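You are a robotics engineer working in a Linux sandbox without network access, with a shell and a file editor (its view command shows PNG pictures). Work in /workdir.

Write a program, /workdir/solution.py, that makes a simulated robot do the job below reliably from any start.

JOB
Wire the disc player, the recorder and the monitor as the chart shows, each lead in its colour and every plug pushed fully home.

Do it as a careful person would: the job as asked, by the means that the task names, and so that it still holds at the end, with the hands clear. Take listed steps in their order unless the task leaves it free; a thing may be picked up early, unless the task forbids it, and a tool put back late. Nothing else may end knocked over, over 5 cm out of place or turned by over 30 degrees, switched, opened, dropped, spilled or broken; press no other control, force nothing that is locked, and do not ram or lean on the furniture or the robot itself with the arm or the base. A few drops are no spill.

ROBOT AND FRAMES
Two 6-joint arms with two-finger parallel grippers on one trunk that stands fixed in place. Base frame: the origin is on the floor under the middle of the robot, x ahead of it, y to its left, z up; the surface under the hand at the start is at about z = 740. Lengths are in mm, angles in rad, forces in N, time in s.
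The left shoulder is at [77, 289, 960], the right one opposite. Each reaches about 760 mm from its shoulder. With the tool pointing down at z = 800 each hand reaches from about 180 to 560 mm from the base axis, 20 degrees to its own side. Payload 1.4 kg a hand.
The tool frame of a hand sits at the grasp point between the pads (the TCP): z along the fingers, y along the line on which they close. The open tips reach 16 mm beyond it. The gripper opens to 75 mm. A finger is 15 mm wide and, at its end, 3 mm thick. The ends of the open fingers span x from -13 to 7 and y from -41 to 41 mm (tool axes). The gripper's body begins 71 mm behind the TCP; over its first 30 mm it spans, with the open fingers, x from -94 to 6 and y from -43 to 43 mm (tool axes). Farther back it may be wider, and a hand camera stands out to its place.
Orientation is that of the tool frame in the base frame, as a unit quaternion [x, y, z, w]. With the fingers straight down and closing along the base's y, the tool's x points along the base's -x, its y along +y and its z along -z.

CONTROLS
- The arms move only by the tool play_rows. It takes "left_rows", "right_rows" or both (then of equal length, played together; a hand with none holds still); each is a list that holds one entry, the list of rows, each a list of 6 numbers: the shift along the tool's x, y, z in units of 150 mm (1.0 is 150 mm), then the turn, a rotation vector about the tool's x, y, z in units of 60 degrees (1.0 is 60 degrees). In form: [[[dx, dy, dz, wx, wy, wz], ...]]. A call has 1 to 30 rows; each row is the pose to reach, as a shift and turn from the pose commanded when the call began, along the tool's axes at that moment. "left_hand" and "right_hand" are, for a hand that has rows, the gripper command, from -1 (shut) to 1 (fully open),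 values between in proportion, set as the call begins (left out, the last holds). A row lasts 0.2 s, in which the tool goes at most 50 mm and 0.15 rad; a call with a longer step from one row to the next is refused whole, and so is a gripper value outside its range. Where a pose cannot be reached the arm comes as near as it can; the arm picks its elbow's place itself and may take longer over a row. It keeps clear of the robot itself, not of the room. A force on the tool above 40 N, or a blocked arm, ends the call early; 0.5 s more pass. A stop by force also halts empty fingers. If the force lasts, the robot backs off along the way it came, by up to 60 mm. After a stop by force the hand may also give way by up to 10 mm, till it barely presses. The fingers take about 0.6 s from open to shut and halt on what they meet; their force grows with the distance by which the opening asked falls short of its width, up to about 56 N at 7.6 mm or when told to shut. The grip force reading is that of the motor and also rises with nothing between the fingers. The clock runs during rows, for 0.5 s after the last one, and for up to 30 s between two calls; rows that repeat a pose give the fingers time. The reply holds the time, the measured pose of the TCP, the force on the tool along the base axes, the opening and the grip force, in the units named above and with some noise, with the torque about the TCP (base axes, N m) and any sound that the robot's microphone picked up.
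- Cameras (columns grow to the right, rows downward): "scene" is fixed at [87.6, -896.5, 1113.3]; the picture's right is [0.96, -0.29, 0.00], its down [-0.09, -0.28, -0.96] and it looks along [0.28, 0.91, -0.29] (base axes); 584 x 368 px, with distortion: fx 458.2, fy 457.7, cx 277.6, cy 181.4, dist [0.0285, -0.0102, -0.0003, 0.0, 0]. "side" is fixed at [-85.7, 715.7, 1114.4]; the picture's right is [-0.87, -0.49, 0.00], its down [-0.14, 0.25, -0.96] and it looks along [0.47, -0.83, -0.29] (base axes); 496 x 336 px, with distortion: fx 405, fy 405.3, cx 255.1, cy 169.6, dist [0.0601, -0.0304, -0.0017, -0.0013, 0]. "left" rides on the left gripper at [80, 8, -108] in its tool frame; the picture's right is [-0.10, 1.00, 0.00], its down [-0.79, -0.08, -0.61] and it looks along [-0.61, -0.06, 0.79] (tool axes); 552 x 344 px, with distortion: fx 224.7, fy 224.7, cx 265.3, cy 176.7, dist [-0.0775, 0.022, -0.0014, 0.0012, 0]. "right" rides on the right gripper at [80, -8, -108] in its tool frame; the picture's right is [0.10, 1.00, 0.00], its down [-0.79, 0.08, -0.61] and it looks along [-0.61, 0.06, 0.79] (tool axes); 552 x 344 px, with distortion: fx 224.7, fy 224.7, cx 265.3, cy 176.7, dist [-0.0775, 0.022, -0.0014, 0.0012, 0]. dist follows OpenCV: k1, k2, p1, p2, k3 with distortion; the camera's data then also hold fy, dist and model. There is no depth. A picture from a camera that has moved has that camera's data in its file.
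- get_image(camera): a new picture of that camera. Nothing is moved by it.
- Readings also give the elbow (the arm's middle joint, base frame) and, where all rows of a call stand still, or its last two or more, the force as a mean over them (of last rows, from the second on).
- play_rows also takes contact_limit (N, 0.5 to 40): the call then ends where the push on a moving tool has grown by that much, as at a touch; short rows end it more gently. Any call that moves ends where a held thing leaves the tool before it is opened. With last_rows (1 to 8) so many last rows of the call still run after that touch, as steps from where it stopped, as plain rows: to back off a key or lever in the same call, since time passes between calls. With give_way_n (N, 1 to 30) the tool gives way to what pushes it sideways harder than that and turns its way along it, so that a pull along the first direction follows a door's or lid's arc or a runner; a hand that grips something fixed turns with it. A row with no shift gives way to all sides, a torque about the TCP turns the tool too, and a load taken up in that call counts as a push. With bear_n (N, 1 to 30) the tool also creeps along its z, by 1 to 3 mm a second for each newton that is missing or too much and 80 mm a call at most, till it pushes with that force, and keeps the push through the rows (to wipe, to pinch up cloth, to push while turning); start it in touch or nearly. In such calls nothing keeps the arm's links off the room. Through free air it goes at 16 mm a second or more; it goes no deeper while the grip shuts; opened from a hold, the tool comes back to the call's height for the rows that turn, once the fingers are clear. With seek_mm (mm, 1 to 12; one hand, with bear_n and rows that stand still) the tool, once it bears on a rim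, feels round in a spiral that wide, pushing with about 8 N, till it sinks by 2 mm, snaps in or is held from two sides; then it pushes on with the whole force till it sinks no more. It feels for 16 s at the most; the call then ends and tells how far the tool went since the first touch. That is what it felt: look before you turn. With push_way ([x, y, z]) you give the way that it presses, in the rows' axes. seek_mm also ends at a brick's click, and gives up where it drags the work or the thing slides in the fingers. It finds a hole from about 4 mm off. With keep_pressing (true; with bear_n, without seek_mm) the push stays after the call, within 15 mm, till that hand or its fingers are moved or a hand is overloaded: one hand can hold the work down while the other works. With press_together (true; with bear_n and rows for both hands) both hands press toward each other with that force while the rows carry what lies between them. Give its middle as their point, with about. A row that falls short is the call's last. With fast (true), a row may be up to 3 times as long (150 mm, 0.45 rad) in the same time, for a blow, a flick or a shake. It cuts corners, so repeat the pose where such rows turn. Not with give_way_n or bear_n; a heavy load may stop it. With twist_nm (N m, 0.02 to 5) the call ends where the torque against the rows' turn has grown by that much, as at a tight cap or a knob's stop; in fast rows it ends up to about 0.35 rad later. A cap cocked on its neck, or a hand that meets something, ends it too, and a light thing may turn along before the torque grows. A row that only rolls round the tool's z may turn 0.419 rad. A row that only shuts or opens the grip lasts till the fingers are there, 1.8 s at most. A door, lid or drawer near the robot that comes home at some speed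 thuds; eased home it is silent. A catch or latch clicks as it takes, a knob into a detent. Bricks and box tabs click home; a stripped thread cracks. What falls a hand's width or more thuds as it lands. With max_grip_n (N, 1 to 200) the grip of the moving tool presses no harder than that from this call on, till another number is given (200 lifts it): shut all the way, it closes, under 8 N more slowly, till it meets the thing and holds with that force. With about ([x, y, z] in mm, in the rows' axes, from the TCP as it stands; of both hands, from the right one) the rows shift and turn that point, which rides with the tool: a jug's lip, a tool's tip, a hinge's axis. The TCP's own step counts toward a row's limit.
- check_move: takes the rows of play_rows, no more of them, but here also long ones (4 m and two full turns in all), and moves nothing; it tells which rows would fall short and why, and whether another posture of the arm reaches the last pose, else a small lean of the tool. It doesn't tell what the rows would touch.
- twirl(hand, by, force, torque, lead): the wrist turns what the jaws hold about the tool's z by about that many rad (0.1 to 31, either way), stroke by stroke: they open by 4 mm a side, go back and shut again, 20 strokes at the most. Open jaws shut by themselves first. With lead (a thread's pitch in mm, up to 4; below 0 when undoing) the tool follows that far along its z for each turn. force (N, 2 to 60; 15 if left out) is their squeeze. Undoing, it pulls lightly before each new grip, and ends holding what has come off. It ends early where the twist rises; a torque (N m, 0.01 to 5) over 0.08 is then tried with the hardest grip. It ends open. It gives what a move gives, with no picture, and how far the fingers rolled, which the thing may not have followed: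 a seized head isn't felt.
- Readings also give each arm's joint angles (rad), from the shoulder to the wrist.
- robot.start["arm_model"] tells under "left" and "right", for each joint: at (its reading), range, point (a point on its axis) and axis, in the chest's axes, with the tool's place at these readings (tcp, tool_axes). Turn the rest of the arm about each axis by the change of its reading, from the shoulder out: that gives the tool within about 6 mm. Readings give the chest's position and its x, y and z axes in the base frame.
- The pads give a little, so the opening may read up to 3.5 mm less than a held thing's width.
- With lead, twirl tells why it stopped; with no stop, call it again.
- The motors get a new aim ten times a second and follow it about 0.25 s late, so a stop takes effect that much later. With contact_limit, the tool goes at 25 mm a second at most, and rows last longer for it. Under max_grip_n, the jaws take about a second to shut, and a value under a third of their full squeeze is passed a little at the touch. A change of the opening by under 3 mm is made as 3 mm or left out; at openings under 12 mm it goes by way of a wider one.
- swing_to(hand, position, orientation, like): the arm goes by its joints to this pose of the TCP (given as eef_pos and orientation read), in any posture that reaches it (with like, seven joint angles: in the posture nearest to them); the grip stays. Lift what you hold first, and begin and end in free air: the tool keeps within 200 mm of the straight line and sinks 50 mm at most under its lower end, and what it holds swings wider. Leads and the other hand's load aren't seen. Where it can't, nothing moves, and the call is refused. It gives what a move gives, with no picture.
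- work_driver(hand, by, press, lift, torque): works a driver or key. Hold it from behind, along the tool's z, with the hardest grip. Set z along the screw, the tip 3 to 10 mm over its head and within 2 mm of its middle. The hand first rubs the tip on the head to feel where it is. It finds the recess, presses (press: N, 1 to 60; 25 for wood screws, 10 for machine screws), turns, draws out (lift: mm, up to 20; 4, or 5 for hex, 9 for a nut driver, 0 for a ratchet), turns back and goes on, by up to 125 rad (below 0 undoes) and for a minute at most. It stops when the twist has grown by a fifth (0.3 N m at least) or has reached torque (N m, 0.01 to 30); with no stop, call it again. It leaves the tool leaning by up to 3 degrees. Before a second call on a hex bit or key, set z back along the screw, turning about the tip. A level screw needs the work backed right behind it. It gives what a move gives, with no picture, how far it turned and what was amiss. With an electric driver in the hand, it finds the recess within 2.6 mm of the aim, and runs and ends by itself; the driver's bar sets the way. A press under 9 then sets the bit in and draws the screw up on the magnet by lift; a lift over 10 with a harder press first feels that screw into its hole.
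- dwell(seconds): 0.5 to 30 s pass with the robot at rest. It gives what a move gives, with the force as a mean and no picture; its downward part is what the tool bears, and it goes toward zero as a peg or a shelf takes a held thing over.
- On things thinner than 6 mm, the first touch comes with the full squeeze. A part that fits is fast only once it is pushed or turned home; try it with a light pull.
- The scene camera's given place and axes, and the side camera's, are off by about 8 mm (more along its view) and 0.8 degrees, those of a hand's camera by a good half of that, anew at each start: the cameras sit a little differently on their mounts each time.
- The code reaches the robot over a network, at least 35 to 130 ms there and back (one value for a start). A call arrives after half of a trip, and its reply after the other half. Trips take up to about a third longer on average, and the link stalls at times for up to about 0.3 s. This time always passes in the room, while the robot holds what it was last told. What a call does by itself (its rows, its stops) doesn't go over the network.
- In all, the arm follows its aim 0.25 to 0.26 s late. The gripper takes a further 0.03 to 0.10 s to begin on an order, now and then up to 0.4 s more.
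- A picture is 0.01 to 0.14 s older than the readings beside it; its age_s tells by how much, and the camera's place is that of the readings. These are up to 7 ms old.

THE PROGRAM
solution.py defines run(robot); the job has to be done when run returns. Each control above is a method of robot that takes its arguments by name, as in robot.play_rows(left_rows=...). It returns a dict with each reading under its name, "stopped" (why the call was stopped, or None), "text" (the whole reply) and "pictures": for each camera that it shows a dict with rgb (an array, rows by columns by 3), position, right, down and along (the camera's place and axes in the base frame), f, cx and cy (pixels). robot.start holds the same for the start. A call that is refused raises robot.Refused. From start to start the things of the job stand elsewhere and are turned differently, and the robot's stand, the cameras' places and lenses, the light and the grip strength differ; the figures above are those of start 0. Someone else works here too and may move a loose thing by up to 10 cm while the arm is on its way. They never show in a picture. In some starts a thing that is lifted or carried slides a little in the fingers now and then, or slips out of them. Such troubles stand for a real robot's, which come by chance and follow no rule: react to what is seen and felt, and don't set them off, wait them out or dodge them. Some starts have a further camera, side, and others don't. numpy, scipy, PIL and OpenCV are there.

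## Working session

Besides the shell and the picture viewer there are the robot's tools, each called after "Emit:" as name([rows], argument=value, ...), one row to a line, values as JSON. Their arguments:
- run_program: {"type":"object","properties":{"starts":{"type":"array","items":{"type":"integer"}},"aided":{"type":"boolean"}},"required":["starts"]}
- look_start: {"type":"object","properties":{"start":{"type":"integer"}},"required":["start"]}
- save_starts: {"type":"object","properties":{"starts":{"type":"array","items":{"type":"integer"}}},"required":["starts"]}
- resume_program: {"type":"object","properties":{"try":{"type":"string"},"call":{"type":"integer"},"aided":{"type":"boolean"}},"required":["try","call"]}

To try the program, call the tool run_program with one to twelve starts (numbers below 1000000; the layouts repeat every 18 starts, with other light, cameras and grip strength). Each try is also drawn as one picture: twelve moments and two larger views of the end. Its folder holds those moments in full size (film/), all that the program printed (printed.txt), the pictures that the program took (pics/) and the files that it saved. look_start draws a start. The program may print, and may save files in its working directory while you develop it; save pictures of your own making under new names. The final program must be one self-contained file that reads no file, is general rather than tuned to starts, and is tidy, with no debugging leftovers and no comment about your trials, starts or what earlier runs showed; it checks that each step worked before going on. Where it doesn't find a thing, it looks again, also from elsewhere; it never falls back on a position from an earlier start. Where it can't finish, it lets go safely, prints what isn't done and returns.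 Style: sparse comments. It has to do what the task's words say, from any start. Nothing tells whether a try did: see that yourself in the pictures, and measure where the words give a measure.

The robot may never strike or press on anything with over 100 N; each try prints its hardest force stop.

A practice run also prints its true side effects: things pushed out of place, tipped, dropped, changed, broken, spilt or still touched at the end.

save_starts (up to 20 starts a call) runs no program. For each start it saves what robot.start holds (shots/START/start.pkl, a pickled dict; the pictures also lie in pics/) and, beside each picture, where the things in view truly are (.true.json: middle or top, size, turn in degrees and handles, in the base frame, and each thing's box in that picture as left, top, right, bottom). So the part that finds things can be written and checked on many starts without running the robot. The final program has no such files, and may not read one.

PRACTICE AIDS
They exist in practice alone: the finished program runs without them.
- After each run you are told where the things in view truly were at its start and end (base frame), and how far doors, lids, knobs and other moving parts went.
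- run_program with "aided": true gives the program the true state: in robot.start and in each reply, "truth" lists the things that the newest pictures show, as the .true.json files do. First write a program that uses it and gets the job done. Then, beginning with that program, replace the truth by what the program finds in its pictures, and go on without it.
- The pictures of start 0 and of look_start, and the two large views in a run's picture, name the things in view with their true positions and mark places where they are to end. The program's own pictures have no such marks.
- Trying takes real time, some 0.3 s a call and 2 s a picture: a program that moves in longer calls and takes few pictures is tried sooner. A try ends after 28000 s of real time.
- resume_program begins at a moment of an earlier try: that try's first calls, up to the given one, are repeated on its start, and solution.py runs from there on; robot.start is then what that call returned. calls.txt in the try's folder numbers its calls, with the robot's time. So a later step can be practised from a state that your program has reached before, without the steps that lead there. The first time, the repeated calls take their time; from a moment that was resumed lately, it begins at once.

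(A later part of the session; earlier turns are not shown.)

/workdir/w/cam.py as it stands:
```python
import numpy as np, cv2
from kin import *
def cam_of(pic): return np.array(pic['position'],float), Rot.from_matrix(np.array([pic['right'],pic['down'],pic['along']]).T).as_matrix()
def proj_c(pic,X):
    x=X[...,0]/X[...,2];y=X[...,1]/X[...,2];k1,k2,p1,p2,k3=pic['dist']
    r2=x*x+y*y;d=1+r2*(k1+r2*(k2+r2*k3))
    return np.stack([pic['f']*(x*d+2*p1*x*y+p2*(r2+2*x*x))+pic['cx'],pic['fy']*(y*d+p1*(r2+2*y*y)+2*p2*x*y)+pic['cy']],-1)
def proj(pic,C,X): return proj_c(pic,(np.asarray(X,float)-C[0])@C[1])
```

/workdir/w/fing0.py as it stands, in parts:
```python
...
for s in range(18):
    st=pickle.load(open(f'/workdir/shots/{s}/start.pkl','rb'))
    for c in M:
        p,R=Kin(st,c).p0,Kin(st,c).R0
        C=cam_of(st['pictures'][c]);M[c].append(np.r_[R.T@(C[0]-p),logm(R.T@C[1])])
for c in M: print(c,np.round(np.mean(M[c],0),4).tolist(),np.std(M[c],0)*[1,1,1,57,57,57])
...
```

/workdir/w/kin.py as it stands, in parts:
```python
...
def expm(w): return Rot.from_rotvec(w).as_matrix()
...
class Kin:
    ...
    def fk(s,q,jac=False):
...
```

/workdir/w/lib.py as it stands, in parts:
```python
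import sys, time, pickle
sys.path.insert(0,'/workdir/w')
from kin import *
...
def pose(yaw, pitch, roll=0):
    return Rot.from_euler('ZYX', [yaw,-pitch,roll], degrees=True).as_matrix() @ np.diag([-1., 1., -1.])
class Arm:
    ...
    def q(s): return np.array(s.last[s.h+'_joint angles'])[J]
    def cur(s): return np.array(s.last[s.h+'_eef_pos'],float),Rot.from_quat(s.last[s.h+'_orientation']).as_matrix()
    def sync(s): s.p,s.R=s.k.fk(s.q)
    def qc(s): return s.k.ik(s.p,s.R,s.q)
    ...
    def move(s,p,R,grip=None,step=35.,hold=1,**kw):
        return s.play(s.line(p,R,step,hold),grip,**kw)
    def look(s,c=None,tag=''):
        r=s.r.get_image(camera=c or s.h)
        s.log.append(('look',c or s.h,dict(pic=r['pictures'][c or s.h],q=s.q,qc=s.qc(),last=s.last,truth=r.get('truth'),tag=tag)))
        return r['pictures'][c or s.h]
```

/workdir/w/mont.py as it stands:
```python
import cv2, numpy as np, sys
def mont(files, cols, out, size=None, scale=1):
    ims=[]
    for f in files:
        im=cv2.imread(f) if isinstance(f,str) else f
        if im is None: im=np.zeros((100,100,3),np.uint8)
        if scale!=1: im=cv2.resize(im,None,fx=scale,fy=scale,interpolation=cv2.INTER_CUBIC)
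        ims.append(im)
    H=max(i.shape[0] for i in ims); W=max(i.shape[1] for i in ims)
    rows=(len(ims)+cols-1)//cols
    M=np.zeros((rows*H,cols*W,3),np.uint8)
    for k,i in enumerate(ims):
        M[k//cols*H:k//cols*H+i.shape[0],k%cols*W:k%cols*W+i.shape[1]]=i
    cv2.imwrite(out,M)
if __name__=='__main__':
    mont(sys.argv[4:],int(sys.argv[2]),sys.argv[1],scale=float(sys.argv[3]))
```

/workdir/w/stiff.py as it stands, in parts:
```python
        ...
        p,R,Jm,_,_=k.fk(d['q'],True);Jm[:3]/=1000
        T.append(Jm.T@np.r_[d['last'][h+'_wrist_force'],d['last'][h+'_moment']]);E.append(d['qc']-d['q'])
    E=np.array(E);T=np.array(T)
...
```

```bash
cd /workdir; cat > solution.py <<'E'
import sys
sys.path.insert(0,'/workdir/w')
from lib import *
def run(robot):
    log=[]
    L=Arm(robot,'left',log);R=Arm(robot,'right',log)
    def rep(a,t): print(t,a.cur()[0],'dq',(a.qc()-a.q)*1000,a.last[a.h+'_wrist_force'],a.last[a.h+'_moment'],a.last['stopped'])
    R.move([370,-80,860],pose(0,0),-1)
    L.move([360,110,900],pose(-80,45),1);rep(L,'side')
    L.look(tag='side')
    L.move([360,60,870],pose(-80,45),1);rep(L,'side')
    L.look(tag='side')
    R.move([370,-60,850],pose(0,30),-1);L.look(tag='side')
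    L.move([300,300,950],pose(0,0))
    a=R
    a.move([350,-320,800],pose(0,30),-1)
    for z in [770,765,760,755,750,745,740,730,720,710,700,720,740,760,800]:
        a.move([350,-320,z],pose(0,30),hold=3);rep(a,'down %d'%z);a.look(tag='down')
        if a.last['stopped']:print(a.last['text']);a.sync()
    a.move([450,-60,800],pose(0,35),-1)
    for x in [470,480,490,500,510,520,540,560,580,540,500,470]:
        a.move([x,-60,790],pose(0,35),hold=3);rep(a,'fwd %d'%x);a.look(tag='fwd');a.look('side',tag='fwd')
        if a.last['stopped']:print(a.last['text']);a.sync();break
    a.move([400,-60,850],pose(0,35),-1)
    pickle.dump(log,open('log.pkl','wb'))
E
```

```text
(no output)
```

Emit:
run_program(starts=[0], aided=true)

```text
start 0: the program ran to its end; ended at 63 s after 77 calls; force stops 5, the hardest at 62 N; side effects: none; picture: runs/004_start0/film.png
truly, at the start (base frame, mm): yellow lead middle [302.0, 311.0, 743.0]; yellow plug middle [411.0, 338.0, 746.0], turned -97.0 degrees; yellow plug middle [401.0, 259.0, 746.0], turned -97.0 degrees; white lead middle [298.0, -35.0, 744.0]; white plug middle [397.0, -16.0, 746.0], turned -108.0 degrees; white plug middle [394.0, -103.0, 746.0], turned -107.0 degrees; red lead middle [313.0, 193.0, 743.0]; red plug middle [421.0, 224.0, 746.0], turned -95.0 degrees; red plug middle [414.0, 144.0, 746.0], turned -95.0 degrees; black lead middle [336.0, -97.0, 743.0]; black plug middle [440.0, -71.0, 746.0], turned -98.0 degrees; black plug middle [429.0, -151.0, 746.0], turned -98.0 degrees; yellow lead middle [332.0, -415.0, 743.0]; yellow plug middle [437.0, -374.0, 746.0], turned -90.0 degrees; yellow plug middle [437.0, -454.0, 746.0], turned -90.0 degrees; white lead middle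 [283.0, -183.0, 743.0]
truly, at the end (base frame, mm): yellow lead middle [302.0, 311.0, 743.0]; yellow plug middle [411.0, 338.0, 746.0], turned -97.0 degrees; yellow plug middle [401.0, 259.0, 746.0], turned -97.0 degrees; white lead middle [298.0, -35.0, 744.0]; white plug middle [397.0, -16.0, 746.0], turned -108.0 degrees; white plug middle [394.0, -103.0, 746.0], turned -107.0 degrees; red lead middle [313.0, 193.0, 743.0]; red plug middle [421.0, 224.0, 746.0], turned -95.0 degrees; red plug middle [414.0, 144.0, 746.0], turned -95.0 degrees; black lead middle [336.0, -97.0, 743.0]; black plug middle [440.0, -71.0, 746.0], turned -98.0 degrees; black plug middle [429.0, -151.0, 746.0], turned -98.0 degrees; yellow lead middle [332.0, -415.0, 743.0]; yellow plug middle [437.0, -374.0, 746.0], turned -90.0 degrees; yellow plug middle [437.0, -454.0, 746.0], turned -90.0 degrees; white lead middle [283.0, -183.0, 743.0]
.0, 0.961, -0.012, 0.277]
right_wrist_force: [-1.8, 0.6, 4.0]
right_mean force: [-18.86, 4.16, 34.85]
right_moment: [-0.03, 0.02, -0.02]
right_width: 0.0
right_gripper_force: 0.1
right_joint angles: [-0.066, 0.328, 0.0, 2.655, -0.403, 1.559, -0.065]
right_elbow: [165.1, -307.2, 1209.9]
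right joints allow a turn about the tool's z of: [2.269, -2.094]
chest position: [-0.2, 0.0, 960.0]
chest axes: [[1.0, 0.0, 0.0002], [0.0, 1.0, -0.0001], [-0.0002, 0.0001, 1.0]]
stops so far: 5, the hardest at 62 N
stopped in row 3 (right hand): the force on the tool passed its limit at 62 N (the readings are from after the stop); the commanded pose is now the measured one
down 740 [ 353.3 -321.   750.6] dq [ -9.24  50.67 -18.66   6.47 -21.85  -5.31] [-11.1, 3.1, 18.4] [-0.08, -0.08, -0.04] None
down 760 [ 344.2 -320.5  754.4] dq [ -6.24 -17.22 -13.5   18.2  -17.85  -5.31] [0.0, 1.3, -4.3] [-0.03, -0.07, -0.07] None
down 800 [ 345.8 -320.6  793.6] dq [  0.76 -16.41 -14.36  19.26  -7.85  -5.31] [0.4, 1.6, -3.6] [-0.01, -0.08, -0.05] None
fwd 470 [469.4 -61.7 794.8] dq [  3.2   19.07 -13.05   0.69   1.65 -10.93] [-4.9, -2.5, 0.4] [0.02, 0.02, -0.04] None
fwd 480 [480.6 -60.8 795.9] dq [  1.17  21.09 -19.96  15.76  -4.9  -10.83] [-6.3, -3.2, 1.0] [0.03, -0.07, -0.09] None
fwd 490 [487.4 -59.8 795.7] dq [ -3.38  24.81 -21.53   3.01  -4.24  -9.24] [-8.5, -3.6, 2.7] [0.01, -0.18, -0.11] None
fwd 500 [486.8 -60.6 796.2] dq [-13.46  35.3  -23.88 -39.5   -3.37 -10.17] [-13.1, -4.7, 5.3] [0.1, -0.36, -0.11] None
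fwd 510 [486.6 -61.  797.1] dq [-23.09  43.65 -24.18 -89.73  -0.32  -9.67] [-15.7, -4.8, 7.3] [0.08, -0.53, -0.15] None
fwd 520 [486.  -61.3 797.5] dq [ -31.29   53.94  -27.61 -131.59    3.93  -11.74] [-19.4, -5.0, 10.0] [0.16, -0.64, -0.13] None
fwd 540 [485.4 -62.  799.4] dq [ -45.51   70.89  -31.88 -218.75   18.95  -14.71] [-24.6, -5.7, 13.5] [0.1, -0.9, -0.22] None
fwd 560 [484.2 -62.3 801.6] dq [ -54.27   85.54  -39.5  -298.7    38.65  -20.26] [-27.7, -6.0, 17.1] [0.13, -1.08, -0.23] None
fwd 580 [483.6 -62.7 803.8] dq [ -64.68   96.28  -48.23 -377.09   61.96  -24.53] [-31.8, -5.5, 17.7] [0.17, -1.19, -0.2] None
fwd 540 [484.1 -61.9 801.1] dq [ -36.51   52.89   14.12 -276.75   53.95    8.29] [-11.1, 2.1, 17.2] [-0.08, -0.65, -0.02] None
fwd 500 [485.9 -59.5 797.3] dq [ -11.46   19.3    23.12 -104.5    13.63   12.83] [-3.3, 2.2, 8.7] [-0.11, -0.33, 0.01] None
fwd 470 [468.8 -64.6 781. ] dq [ 12.2  -22.93  12.95 -18.31  15.65  12.07] [3.8, 2.2, -1.1] [0.0, 0.09, 0.08] None
```

```bash
cd /workdir; grep -E "^(down|side|stopped in)" runs/004_start0/printed.txt; python3 - <<'E'
import sys;sys.path.insert(0,'w')
import pickle,cv2,numpy as np
from mont import mont
log=pickle.load(open('runs/004_start0/log.pkl','rb'))
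L=[l for l in log if l[0]=='look']
def up(im,g=1.5): return np.clip(255*(im[::-1,::-1,::-1]/255.)**(1/g),0,255).astype('u1')
S=[up(l[2]['pic']['rgb']) for l in L if l[2]['tag']=='side']
F=[l[2]['pic']['rgb'][...,::-1] for l in L if l[2]['tag']=='fwd' and l[1]=='side']
mont(S+[F[8]],2,'w/a.png',scale=1.7)
E
```

```text
side [360.5 109.4 905.4] dq [ -8.82  15.58   9.88 -11.68 -21.87 -23.58] [-0.7, -1.1, 2.4] [0.12, 0.04, 0.02] None
side [359.1  58.1 877.4] dq [ -1.62  16.78   8.5  -20.48  10.35   6.26] [0.3, 2.1, 1.5] [0.02, 0.08, -0.07] None
down 770 [ 351.7 -318.9  772.9] dq [ -8.24   9.83   6.85 -15.2  -12.85 -14.31] [0.9, 0.8, 1.8] [0.01, 0.08, -0.08] None
down 765 [ 353.9 -319.6  768.9] dq [ -6.24   9.57  10.94 -11.03 -12.85 -14.31] [0.4, 1.6, 2.2] [-0.01, 0.09, -0.07] None
down 760 [ 353.4 -319.8  763.3] dq [ -6.24   6.78   8.5   -9.8  -12.85 -12.31] [0.5, 0.9, 3.8] [-0.02, 0.11, -0.08] None
down 755 [ 353.  -319.8  758. ] dq [ -6.24   9.43   8.52  -9.47 -10.85 -12.31] [0.4, 0.0, 3.5] [-0.02, 0.08, -0.09] None
down 750 [ 353.5 -319.8  753.1] dq [ -6.24   8.48   9.01 -12.01 -10.85 -12.31] [0.6, 1.8, 2.8] [0.02, 0.12, -0.05] None
down 745 [ 353.4 -320.1  751.5] dq [ -6.24  24.91   7.95 -24.38 -10.85 -12.31] [-2.1, 1.2, 9.8] [-0.01, 0.08, -0.11] None
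down 740 [ 353.5 -320.1  751.2] dq [ -4.24  50.67   5.34 -44.53 -10.85 -11.31] [-7.0, 1.8, 18.1] [-0.07, 0.06, -0.09] None
down 730 [ 353.6 -320.9  751.1] dq [ -4.24 103.08  -0.52 -84.08 -14.85  -9.31] [-3.4, 1.0, 5.9] [-0.05, 0.02, -0.03] stopped in row 3 (right hand): the force on the tool passed its limit at 44 N (the readings are from after the stop); the commanded pose is now the measured one
stopped in row 3 (right hand): the force on the tool passed its limit at 44 N (the readings are from after the stop); the commanded pose is now the measured one
down 720 [ 353.6 -321.   751. ] dq [  -8.24  156.4    -8.59 -122.33  -21.85   -7.31] [-3.6, 1.4, 5.6] [-0.07, -0.11, -0.03] stopped in row 3 (right hand): the force on the tool passed its limit at 52 N (the readings are from after the stop); the commanded pose is now the measured one
stopped in row 3 (right hand): the force on the tool passed its limit at 52 N (the readings are from after the stop); the commanded pose is now the measured one
down 710 [ 353.5 -321.   750.7] dq [  -9.24  210.35  -16.86 -161.01  -22.85   -7.31] [-2.4, 1.7, 7.7] [-0.07, -0.1, -0.02] stopped in row 3 (right hand): the force on the tool passed its limit at 61 N (the readings are from after the stop); the commanded pose is now the measured one
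stopped in row 3 (right hand): the force on the tool passed its limit at 61 N (the readings are from after the stop); the commanded pose is now the measured one
down 700 [ 353.4 -320.9  750.6] dq [ -16.24  264.64  -34.3  -186.86  -33.85   -5.31] [-3.7, 2.2, 3.8] [-0.1, -0.1, -0.06] stopped in row 3 (right hand): the force on the tool passed its limit at 61 N (the readings are from after the stop); the commanded pose is now the measured one
stopped in row 3 (right hand): the force on the tool passed its limit at 61 N (the readings are from after the stop); the commanded pose is now the measured one
down 720 [ 353.4 -320.8  750.8] dq [-15.24 156.4  -22.59 -94.33 -28.85  -5.31] [-1.8, 0.6, 4.0] [-0.03, 0.02, -0.02] stopped in row 3 (right hand): the force on the tool passed its limit at 62 N (the readings are from after the stop); the commanded pose is now the measured one
stopped in row 3 (right hand): the force on the tool passed its limit at 62 N (the readings are from after the stop); the commanded pose is now the measured one
down 740 [ 353.3 -321.   750.6] dq [ -9.24  50.67 -18.66   6.47 -21.85  -5.31] [-11.1, 3.1, 18.4] [-0.08, -0.08, -0.04] None
down 760 [ 344.2 -320.5  754.4] dq [ -6.24 -17.22 -13.5   18.2  -17.85  -5.31] [0.0, 1.3, -4.3] [-0.03, -0.07, -0.07] None
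down 800 [ 345.8 -320.6  793.6] dq [  0.76 -16.41 -14.36  19.26  -7.85  -5.31] [0.4, 1.6, -3.6] [-0.01, -0.08, -0.05] None
```

View /workdir/w/a.png

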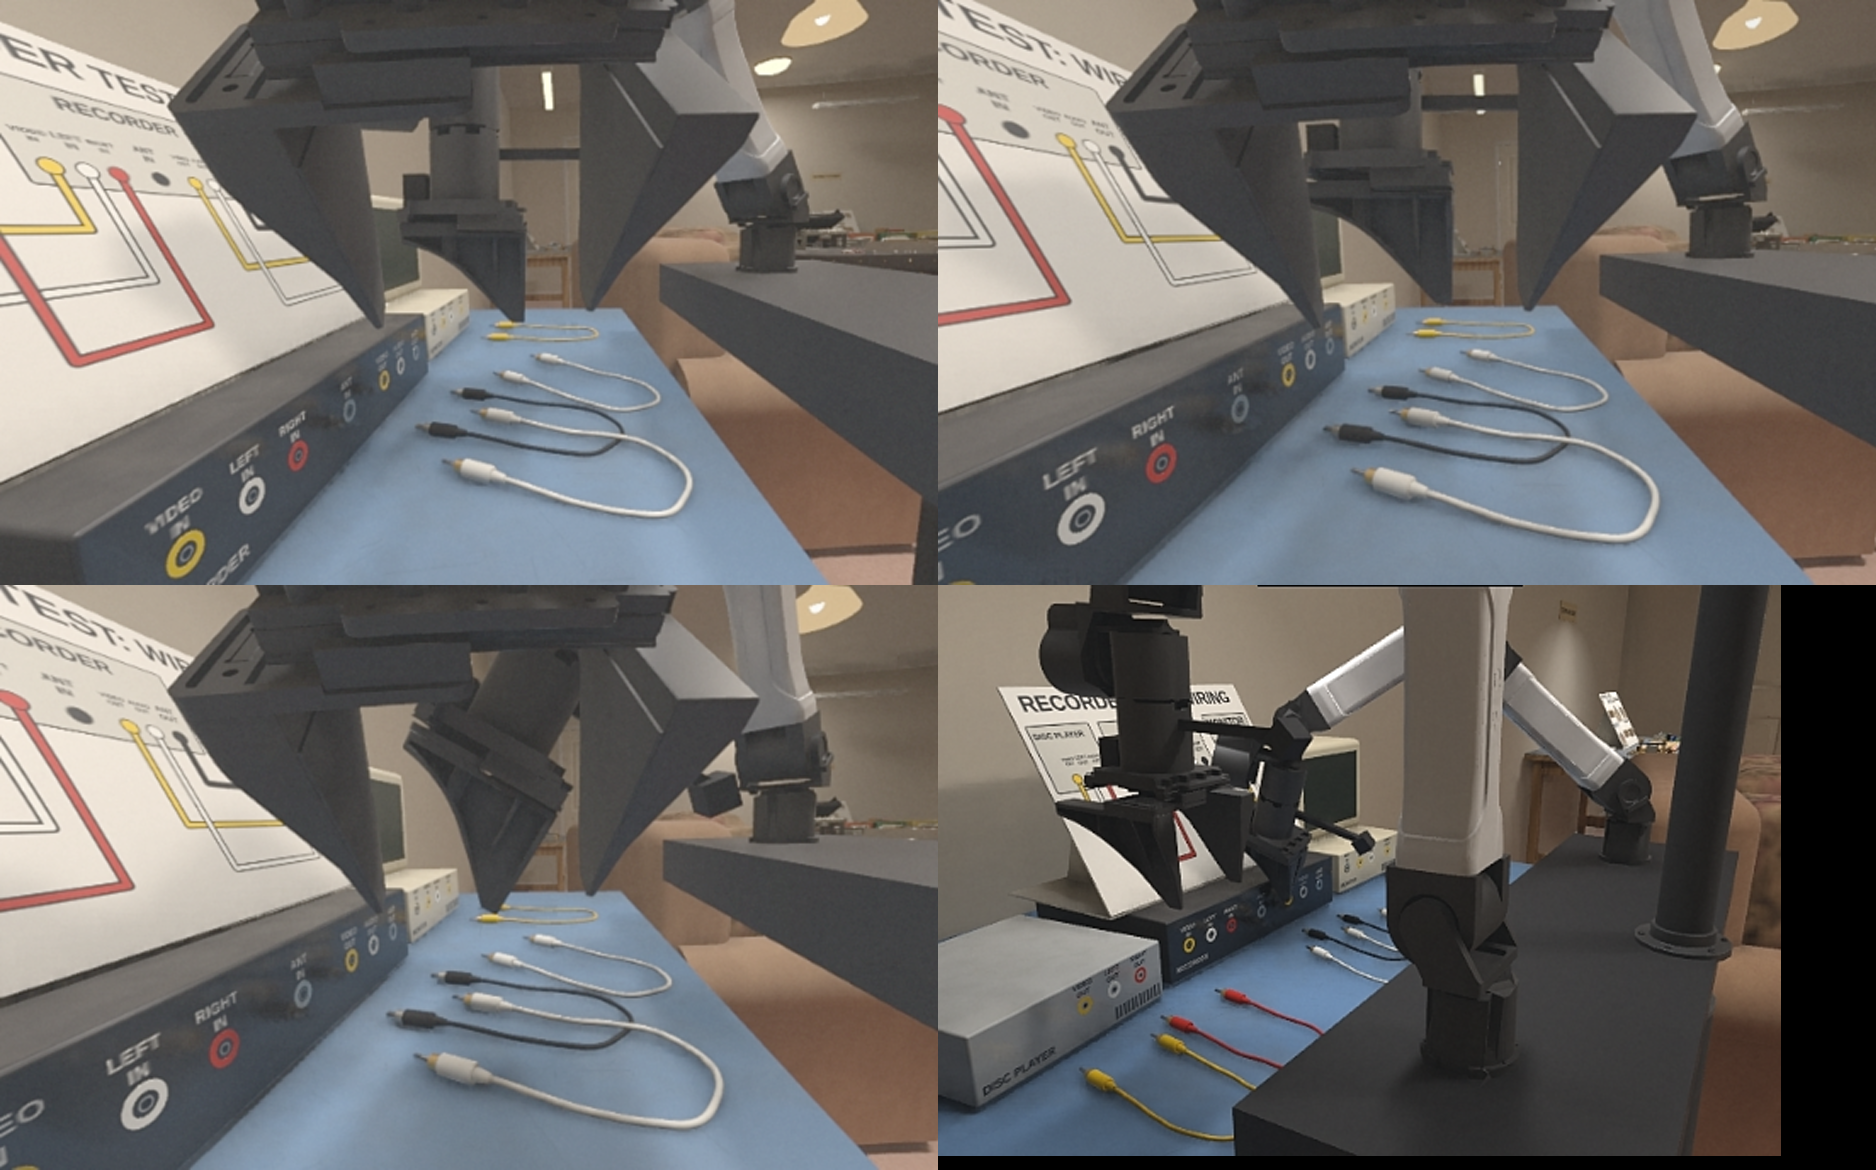

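```bash
cd /workdir; cat > w/stiff.py <<'E'
import sys;sys.path.insert(0,'/workdir/w')
from cam import *
import pickle
np.set_printoptions(precision=3,suppress=True,linewidth=200)
log=pickle.load(open('/workdir/runs/004_start0/log.pkl','rb'));st=pickle.load(open('/workdir/shots/0/start.pkl','rb'))
h='right'
k=Kin(st,h)
for t,hh,d in log:
    if t!='move' or hh!=h or d['last']['stopped']:continue
    p,R,Jm,_,_=k.fk(d['q'],True);Jm[:3]/=1000
    F=d['last'].get(h+'_mean force',d['last'][h+'_wrist_force'])
    T=Jm.T@np.r_[F,d['last'][h+'_moment']];E=d['qc']-d['q']
    print(p.round(),T,E,(-T/E).round())
E
python3 w/stiff.py
```

```text
[364. -83. 862.] [ 0.078  0.817  2.201  1.64   0.016 -0.26 ] [ 0.001  0.012 -0.014 -0.012  0.011  0.011] [-74. -70. 160. 134.  -1.  23.]
[367. -62. 842.] [ 0.007 -0.279 -1.854 -1.281 -0.057  0.08 ] [ 0.006 -0.026  0.014 -0.023  0.021  0.009] [ -1. -11. 134. -57.   3.  -9.]
[ 349. -320.  799.] [ 0.121 -0.545 -1.139 -0.539 -0.037  0.065] [-0.009 -0.006  0.01  -0.018 -0.022 -0.03 ] [ 13. -85. 118. -30.  -2.   2.]
[ 351. -319.  773.] [ 0.274 -0.655 -0.584 -0.19  -0.17   0.126] [-0.008  0.01   0.007 -0.015 -0.013 -0.014] [ 33.  67.  85. -13. -13.   9.]
[ 354. -320.  769.] [ 0.302 -0.862 -0.727 -0.25  -0.166  0.109] [-0.006  0.01   0.011 -0.011 -0.013 -0.014] [ 48.  90.  66. -23. -13.   8.]
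[ 353. -320.  763.] [ 0.251 -0.835 -0.743 -0.262 -0.128  0.106] [-0.006  0.007  0.008 -0.01  -0.013 -0.012] [ 40. 123.  87. -27. -10.   9.]
[ 354. -320.  758.] [ 0.24  -0.842 -0.715 -0.273 -0.125  0.115] [-0.006  0.009  0.009 -0.009 -0.011 -0.012] [ 38.  89.  84. -29. -12.   9.]
[ 353. -320.  753.] [ 0.244 -0.859 -0.737 -0.269 -0.157  0.094] [-0.006  0.008  0.009 -0.012 -0.011 -0.012] [ 39. 101.  82. -22. -14.   8.]
[ 353. -320.  751.] [ 0.269 -1.957 -0.69  -0.208 -0.163  0.149] [-0.006  0.025  0.008 -0.024 -0.011 -0.012] [ 43.  79.  87.  -9. -15.  12.]
[ 353. -320.  751.] [ 0.206 -3.574 -0.543 -0.067 -0.093  0.098] [-0.004  0.051  0.005 -0.045 -0.011 -0.011] [ 49.  71. 102.  -1.  -9.   9.]
[ 354. -321.  751.] [ 0.323 -2.373  1.625  0.81  -0.124  0.063] [-0.009  0.051 -0.019  0.006 -0.022 -0.005] [  35.   47.   87. -125.   -6.   12.]
[ 344. -321.  754.] [ 0.319  1.053  1.079  0.454 -0.168  0.112] [-0.006 -0.017 -0.014  0.018 -0.018 -0.005] [ 51.  61.  80. -25.  -9.  21.]
[ 346. -321.  794.] [ 0.272  0.673  0.664  0.193 -0.153  0.09 ] [ 0.001 -0.016 -0.014  0.019 -0.008 -0.005] [-357.   41.   46.  -10.  -20.   17.]
[451. -60. 805.] [-0.388  0.418  2.056  1.298  0.164 -0.197] [ 0.007  0.02  -0.016  0.017  0.017  0.012] [ 57. -21. 129. -75.  -9.  16.]
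[469. -61. 795.] [-0.188  0.425  1.909  1.264  0.116 -0.105] [ 0.003  0.019 -0.013  0.001  0.002 -0.011] [   59.   -22.   146. -1831.   -71.   -10.]
[480. -61. 795.] [-0.221  0.582  2.129  1.346  0.171 -0.07 ] [ 0.001  0.021 -0.02   0.016 -0.005 -0.011] [189. -28. 107. -85.  35.  -6.]
[487. -60. 796.] [ 0.094  0.249  2.167  1.45   0.164 -0.062] [-0.003  0.025 -0.022  0.003 -0.004 -0.009] [  28.  -10.  101. -481.   39.   -7.]
[487. -61. 796.] [ 1.171 -0.767  2.59   2.03  -0.076 -0.021] [-0.013  0.035 -0.024 -0.04  -0.003 -0.01 ] [ 87.  22. 108.  51. -23.  -2.]
[486. -61. 796.] [ 1.574 -1.598  2.936  2.617 -0.043 -0.035] [-0.023  0.044 -0.024 -0.09  -0.    -0.01 ] [  68.   37.  121.   29. -137.   -4.]
[486. -61. 798.] [ 2.19  -2.283  3.147  3.095 -0.223 -0.019] [-0.031  0.054 -0.028 -0.132  0.004 -0.012] [ 70.  42. 114.  24.  57.  -2.]
[485. -62. 800.] [ 3.128 -3.501  3.448  4.099 -0.345  0.035] [-0.046  0.071 -0.032 -0.219  0.019 -0.015] [ 69.  49. 108.  19.  18.   2.]
[485. -63. 802.] [ 3.931 -4.4    3.628  5.034 -0.609  0.071] [-0.054  0.086 -0.039 -0.299  0.039 -0.02 ] [72. 51. 92. 17. 16.  4.]
[483. -63. 803.] [ 4.677 -5.16   3.66   5.955 -0.93   0.079] [-0.065  0.096 -0.048 -0.377  0.062 -0.025] [72. 54. 76. 16. 15.  3.]
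[483. -62. 801.] [ 3.546 -6.727 -2.009  0.899 -0.507  0.083] [-0.037  0.053  0.014 -0.277  0.054  0.008] [ 97. 127. 142.   3.   9. -10.]
[486. -60. 797.] [ 1.813 -4.044 -2.15  -0.465 -0.132  0.029] [-0.011  0.019  0.023 -0.105  0.014  0.013] [158. 209.  93.  -4.  10.  -2.]
[469. -65. 781.] [ 0.016 -0.058 -1.547 -1.073 -0.137  0.053] [ 0.012 -0.023  0.013 -0.018  0.016  0.012] [ -1.  -3. 119. -59.   9.  -4.]
[407. -57. 848.] [-0.014 -0.279 -1.567 -1.097 -0.091  0.1  ] [ 0.011 -0.019  0.014  0.023  0.019  0.016] [  1. -14. 112.  48.   5.  -6.]
```

```bash
cd /workdir; cat > w/stiff.py <<'E'
import sys;sys.path.insert(0,'/workdir/w')
from cam import *
import pickle
np.set_printoptions(precision=2,suppress=True,linewidth=200)
log=pickle.load(open('/workdir/runs/004_start0/log.pkl','rb'));st=pickle.load(open('/workdir/shots/0/start.pkl','rb'))
h='right'
k=Kin(st,h);K=np.array([80,80,80,10,10,10.])
for t,hh,d in log:
    if t!='move' or hh!=h or d['last']['stopped']:continue
    p,R,Jm,_,_=k.fk(d['q'],True);Jm[:3]/=1000
    F=d['last'].get(h+'_mean force',d['last'][h+'_wrist_force'])
    tau=-K*(d['qc']-d['q'])
    w=1/np.array([.6,1.7,1.3,.16,.15,.1])
    print(p.round(),np.r_[F,d['last'][h+'_moment']],np.linalg.solve(Jm.T,tau),np.linalg.lstsq(Jm[:3].T,tau,rcond=None)[0],np.linalg.lstsq(Jm[:3].T*w[:,None],tau*w,rcond=None)[0])
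E
python3 w/stiff.py
```

```text
[364. -83. 862.] [-5.4  -3.9  -0.3   0.03  0.09  0.09] [-8.35 -5.71 -0.96  1.37 -1.81 -0.16] [-2.29 -1.77  2.21] [-0.59 -0.2   0.42]
[367. -62. 842.] [ 4.9   3.6  -0.9  -0.03  0.11  0.07] [ 9.85  7.62 -1.14 -1.77  2.58 -0.47] [ 4.67  2.34 -5.93] [-0.42 -0.09 -2.34]
[ 349. -320.  799.] [ 2.4   0.5   0.9  -0.04  0.08 -0.07] [ 5.21  4.09  0.05 -0.69  1.37 -0.55] [ 2.69  1.51 -2.83] [-1.21  0.26  1.54]
[ 351. -319.  773.] [ 0.37  1.19  2.51  0.01  0.08 -0.08] [ 0.43  3.37  4.98 -0.57  0.65 -0.33] [-0.73  1.58  3.6 ] [-2.53  0.24  5.39]
[ 354. -320.  769.] [ 0.38  1.24  3.26 -0.01  0.09 -0.07] [ 1.85  2.6   4.92 -0.44  0.94 -0.3 ] [0.2  1.11 2.88] [-2.43  0.16  5.55]
[ 353. -320.  763.] [ 0.58  1.09  3.09 -0.02  0.11 -0.08] [ 1.74  2.55  3.62 -0.45  0.79 -0.28] [0.34 1.1  1.91] [-1.82  0.08  4.05]
[ 354. -320.  758.] [ 0.5   1.09  3.05 -0.02  0.08 -0.09] [ 1.3   2.54  4.62 -0.43  0.77 -0.27] [-0.06  1.15  2.95] [-2.12  0.17  4.88]
[ 353. -320.  753.] [ 0.63  0.96  3.16  0.02  0.12 -0.05] [ 1.81  2.49  4.38 -0.42  0.89 -0.27] [0.22 1.14 2.45] [-2.09  0.17  4.6 ]
[ 353. -320.  751.] [-1.92  1.42  8.97 -0.01  0.08 -0.11] [-1.29  2.71 11.59 -0.43  0.91 -0.27] [-2.9   1.32  9.61] [-5.23  0.3  11.7 ]
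[ 353. -320.  751.] [-5.96  1.42 17.87 -0.07  0.06 -0.09] [-6.51  2.4  23.04 -0.35  0.89 -0.23] [-8.08  1.24 21.08] [-10.37   0.44  23.15]
[ 354. -321.  751.] [-10.34   1.97  16.3   -0.08  -0.08  -0.04] [-15.01   4.81  20.21  -0.89  -1.65  -0.36] [-12.34   2.45  24.24] [-8.25  0.08 20.75]
[ 344. -321.  754.] [-1.02  1.44 -3.37 -0.03 -0.07 -0.07] [-1.22  2.76 -8.56 -0.65 -1.14 -0.26] [ 0.72  0.99 -5.87] [ 3.79 -0.64 -9.33]
[ 346. -321.  794.] [-0.18  1.14 -2.66 -0.01 -0.08 -0.05] [-0.3   0.18 -8.15 -0.11 -0.9  -0.11] [ 1.25 -0.32 -6.12] [ 3.83 -0.41 -9.05]
[451. -60. 805.] [-5.1  -4.3   1.2   0.08 -0.05  0.07] [-8.21 -8.91  1.66  1.88 -1.96  0.97] [-4.04 -3.44  4.79] [ 0.62  0.35 -0.48]
[469. -61. 795.] [-5.11 -3.34  1.3   0.02  0.02 -0.04] [-8.16 -6.51  2.46  1.35 -1.66  0.46] [-4.12 -2.79  4.68] [-0.1   0.08  0.28]
[480. -61. 795.] [-5.73 -3.57  0.98  0.03 -0.07 -0.09] [-11.79  -8.56   1.8    1.8   -2.71   0.69] [-5.43 -3.15  5.19] [0.46 0.22 0.34]
[487. -60. 796.] [-7.14 -3.53  1.91  0.01 -0.18 -0.11] [-13.71  -8.67   2.58   1.8   -2.94   0.69] [-6.74 -3.06  6.08] [-0.78  0.03  1.73]
[487. -61. 796.] [-12.23  -3.86   5.19   0.1   -0.36  -0.11] [-17.45  -8.65   5.13   1.71  -3.16   0.59] [-9.85 -3.04  8.72] [-4.03 -0.51  5.13]
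[486. -61. 796.] [-15.88  -4.86   7.96   0.08  -0.53  -0.15] [-19.82  -7.84   7.56   1.46  -3.08   0.45] [-12.33  -2.75  10.88] [-7.16 -1.02  8.33]
[486. -61. 798.] [-18.98  -5.19  10.07   0.16  -0.64  -0.13] [-24.02  -8.66   9.63   1.6   -3.56   0.46] [-15.17  -2.88  13.34] [-9.52 -1.27 10.8 ]
[485. -62. 800.] [-24.22  -5.71  13.84   0.1   -0.9   -0.22] [-30.82  -9.78  13.02   1.8   -4.31   0.45] [-19.59  -2.82  17.27] [-13.49  -1.56  14.72]
[485. -63. 802.] [-28.28  -6.    16.57   0.13  -1.08  -0.23] [-39.36 -13.08  14.97   2.57  -5.77   0.56] [-23.3   -3.24  20.46] [-16.18  -1.6   16.71]
[483. -63. 803.] [-31.55  -6.19  18.9    0.17  -1.19  -0.2 ] [-49.67 -17.26  15.61   3.59  -7.77   0.68] [-26.6   -3.25  22.73] [-18.47  -1.47  17.94]
[483. -62. 801.] [-11.47   1.97  16.34  -0.08  -0.65  -0.02] [-3.36  6.42 16.61 -2.01  2.97 -0.6 ] [-11.82   0.09  13.44] [-15.47  -2.34  16.99]
[486. -60. 797.] [-3.52  2.25  8.78 -0.11 -0.33  0.01] [ 5.93  7.16  8.09 -1.91  3.15 -0.71] [-1.92  1.01  4.51] [-7.37 -1.76  8.54]
[469. -65. 781.] [ 5.04  2.74 -1.97  0.    0.09  0.08] [11.01  4.75 -2.87 -1.08  2.46 -0.33] [ 5.48  0.98 -5.58] [ 0.92 -0.3  -3.76]
[407. -57. 848.] [ 4.2   2.7  -0.8   0.07  0.    0.07] [ 9.56  4.37 -1.97 -0.82  1.79 -0.11] [ 6.06  1.91 -4.96] [ 2.42  0.76 -3.79]
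```

```bash
cd /workdir; cat > w/fing1.py <<'E'
import sys;sys.path.insert(0,'/workdir/w')
from cam import *
from mont import mont
import pickle
from scipy.optimize import least_squares
np.set_printoptions(precision=2,suppress=True,linewidth=200)
MOUNT={'left':np.array([80.1, 7.85, -107.6, -0.4965, -0.5477, 1.6016]),'right':np.array([79.9, -7.9, -107.6, -0.5334, -0.4839, 1.4155])}
D=[]
for s in range(18):
    st=pickle.load(open(f'/workdir/shots/{s}/start.pkl','rb'))
    for c in MOUNT:D.append((c,(s,c),st['pictures'][c],75.1))
for c,l,r in pickle.load(open('/workdir/runs/002_start0/log.pkl','rb')):
    if c in MOUNT and l[c+'_eef_pos'][2]>820:D.append((c,(0,c),r['pictures'][c],l[c+'_width']))
keys=sorted({d[1] for d in D})
# outer edge (x=7): z,t ; inner front edge: z,x,g
ZO=np.array([6,-17,-30,-45,-55,-62.]);ZI=np.array([5,-5,-20,-35,-50.])
g0=np.r_[[2,6.5,12,19,23,23.5],[-3,-9,-18,-29,-44],[0,0,0,0,0],9.]
def model(g,w):
    P=[];T=[]
    for s in(-1,1):
        for V,sg in((np.c_[np.full(6,7.),s*(w/2+g[:6]),ZO],s),(np.c_[g[6:11],s*(w/2+g[11:16]),ZI],-s)):
            if sg!=s and w<30:continue
            for a,b in zip(V[:-1],V[1:]):
                for t in(.15,.5,.85):P.append(a+(b-a)*t);T.append([0,sg,0])
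        if w>10:
            for k in range(3):P.append([7,s*(w/2+1),g[16]]);T.append([0,0,1])
    P=np.array(P);return P,np.array(T,float)
def cam(c,m):return MOUNT[c][:3]+m[:3],expm(MOUNT[c][3:])@expm(m[3:]/100)
def normals(pic,C,P,T):
    p=proj(pic,C,P);n=proj(pic,C,P+T)-p
    t=np.zeros_like(p);k=np.arange(len(p))//3*3;t=p[k+2]-p[k];m=np.c_[t[:,1],-t[:,0]];m*=np.sign((m*n).sum(1))[:,None];tip=T[:,2]>0;m[tip]=n[tip]
    return p,m/np.linalg.norm(m,axis=1)[:,None]
def search(pic,p,n,r):
    I=cv2.GaussianBlur(pic['rgb'].astype('f'),(0,0),.7);s=np.arange(-r-1,r+1.01,.25)
    g=(p[:,None]+n[:,None]*s[:,None]).astype('f');v=cv2.remap(I,g,None,cv2.INTER_LINEAR).max(2)
    d=v[:,8:]-v[:,:-8];sc=d/(v[:,:-8]+5)/(1+np.maximum(0,v[:,:-8]-60)/10);k=sc.argmax(1);out=[]
    for i,kk in enumerate(k):
        lo=max(0,kk-6);j=lo+d[i,lo:kk+7].argmax();a=np.maximum(d[i]-.7*d[i,j],0)*(abs(np.arange(d.shape[1])-j)<6);out.append((a*s[4:-4]).sum()/max(a.sum(),1e-6))
    return p+n*np.array(out)[:,None],np.clip(d[np.arange(len(k)),k]/25,0,1)
M={k:np.zeros(6) for k in keys};g=g0.copy()
for it,r in enumerate([14,10,6,4,3,2,2]):
    E=[]
    for c,k,pic,w in D:
        p,n=normals(pic,cam(c,M[k]),*model(g,w));E.append((n,)+search(pic,p,n,r))
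    def res(x):
        g=x[:17];MM=dict(zip(keys,x[17:].reshape(-1,6)))
        o=[]
        for (c,k,pic,w),(n,e,wt) in zip(D,E):o.append(((proj(pic,cam(c,MM[k]),model(g,w)[0])-e)*n).sum(1)*wt)
        return np.r_[np.concatenate(o)/.4,(g-g0)/np.r_[[5]*11,.05,.05,.3,1,1,5],(x[17:].reshape(-1,6)/[3,3,3,.5,.5,.5]).ravel()]
    x=np.r_[g,np.concatenate([M[k] for k in keys])]
    own=np.r_[np.concatenate([[keys.index(d[1])]*len(e[0]) for d,e in zip(D,E)]),[-1]*17,np.repeat(range(len(keys)),6)];nd=(own>=0).argmin()
    for _ in range(3):
        r0=res(x);Jm=np.zeros((len(r0),len(x)))
        for j in range(17):e=x.copy();e[j]+=1e-3;Jm[:,j]=(res(e)-r0)/1e-3
        for j in range(6):
            e=x.copy();e[17+j::6]+=1e-3;dr=(res(e)-r0)/1e-3;i=np.nonzero(own>=0)[0];Jm[i,17+6*own[i]+j]=dr[i]
        w=np.ones(len(r0));w[:nd]=1/np.sqrt(1+(r0[:nd]/(r*.6))**2);x-=np.linalg.lstsq(Jm*w[:,None],r0*w,rcond=None)[0]
    g=x[:17];M=dict(zip(keys,x[17:].reshape(-1,6)));print(np.median(abs(r0[:nd]))*.4*1.48,g)
for c in MOUNT:
    A=np.array([M[k] for k in keys if k[1]==c]);print(c,A.mean(0),A.std(0));print(A[0]);print(np.linalg.svd(A[:,:3]-A[:,:3].mean(0))[1:]) 
ims=[]
for (c,k,pic,w),(n,e,wt) in list(zip(D,E))[-12:]:
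    im=cv2.resize(np.ascontiguousarray(pic['rgb'][130:,80:480,::-1]),None,fx=1.5,fy=1.5)
    for p in proj(pic,cam(c,M[k]),model(g,w)[0]):cv2.circle(im,tuple(int(v) for v in (p-[80,130])*1.5+.75),1,(0,255,0),-1)
    ims.append(im)
mont(ims,3,'/workdir/w/a.png');pickle.dump(M,open('/workdir/w/mounts.pkl','wb'))
E
time python3 w/fing1.py
```

```text
0.8436562258382004 [  2.3    7.01  12.55  18.97  22.39  22.99 -12.06 -20.77 -33.96 -46.2  -66.88  -0.02  -0.     0.78   1.09   3.3    8.08]
0.4244560496942605 [  2.67   7.01  12.62  19.1   22.73  23.14 -12.05 -20.03 -33.83 -46.87 -54.78  -0.06  -0.06   0.88   1.8    0.64   9.89]
0.2798103386591004 [  2.62   6.84  12.38  18.81  22.57  23.05 -11.72 -19.86 -32.84 -46.96 -58.16  -0.07  -0.07   0.73   1.83   1.7    9.95]
0.2423349888415029 [  2.58   6.75  12.27  18.66  22.45  23.02 -11.56 -19.72 -32.38 -46.34 -56.42  -0.06  -0.06   0.65   1.75   1.26   9.74]
0.21191707283747768 [  2.56   6.72  12.2   18.58  22.38  22.98 -11.44 -19.59 -31.99 -45.98 -56.92  -0.06  -0.06   0.6    1.69   1.52   9.6 ]
0.1747039351934987 [  2.56   6.72  12.19  18.54  22.36  22.75 -11.45 -19.6  -31.74 -45.45 -55.13  -0.05  -0.05   0.56   1.58   1.11   9.59]
0.16821605374669202 [  2.55   6.7   12.17  18.51  22.35  22.5  -11.56 -19.68 -31.66 -45.35 -54.67  -0.05  -0.05   0.52   1.53   1.03   9.62]
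left [-3.16 -0.32 -2.27  0.   -0.12 -0.11] [3.58 3.21 4.06 0.34 0.33 0.43]
[-0.35 -1.11  0.9   0.29  0.41 -0.13]
(array([21.52, 12.42,  9.78]), array([[-0.6 , -0.4 ,  0.69],
       [-0.26, -0.72, -0.64],
       [-0.76,  0.57, -0.33]]))
right [-1.08 -0.78 -3.31 -0.11  0.38  0.07] [3.46 2.6  3.36 0.32 0.27 0.26]
[-3.8  -0.71  1.03 -0.17  0.84  0.06]
(array([17.23, 11.4 , 10.67]), array([[ 0.72, -0.19, -0.67],
       [-0.69, -0.29, -0.66],
       [-0.07,  0.94, -0.34]]))
real	0m5.963s
user	0m8.467s
sys	0m0.259s
```

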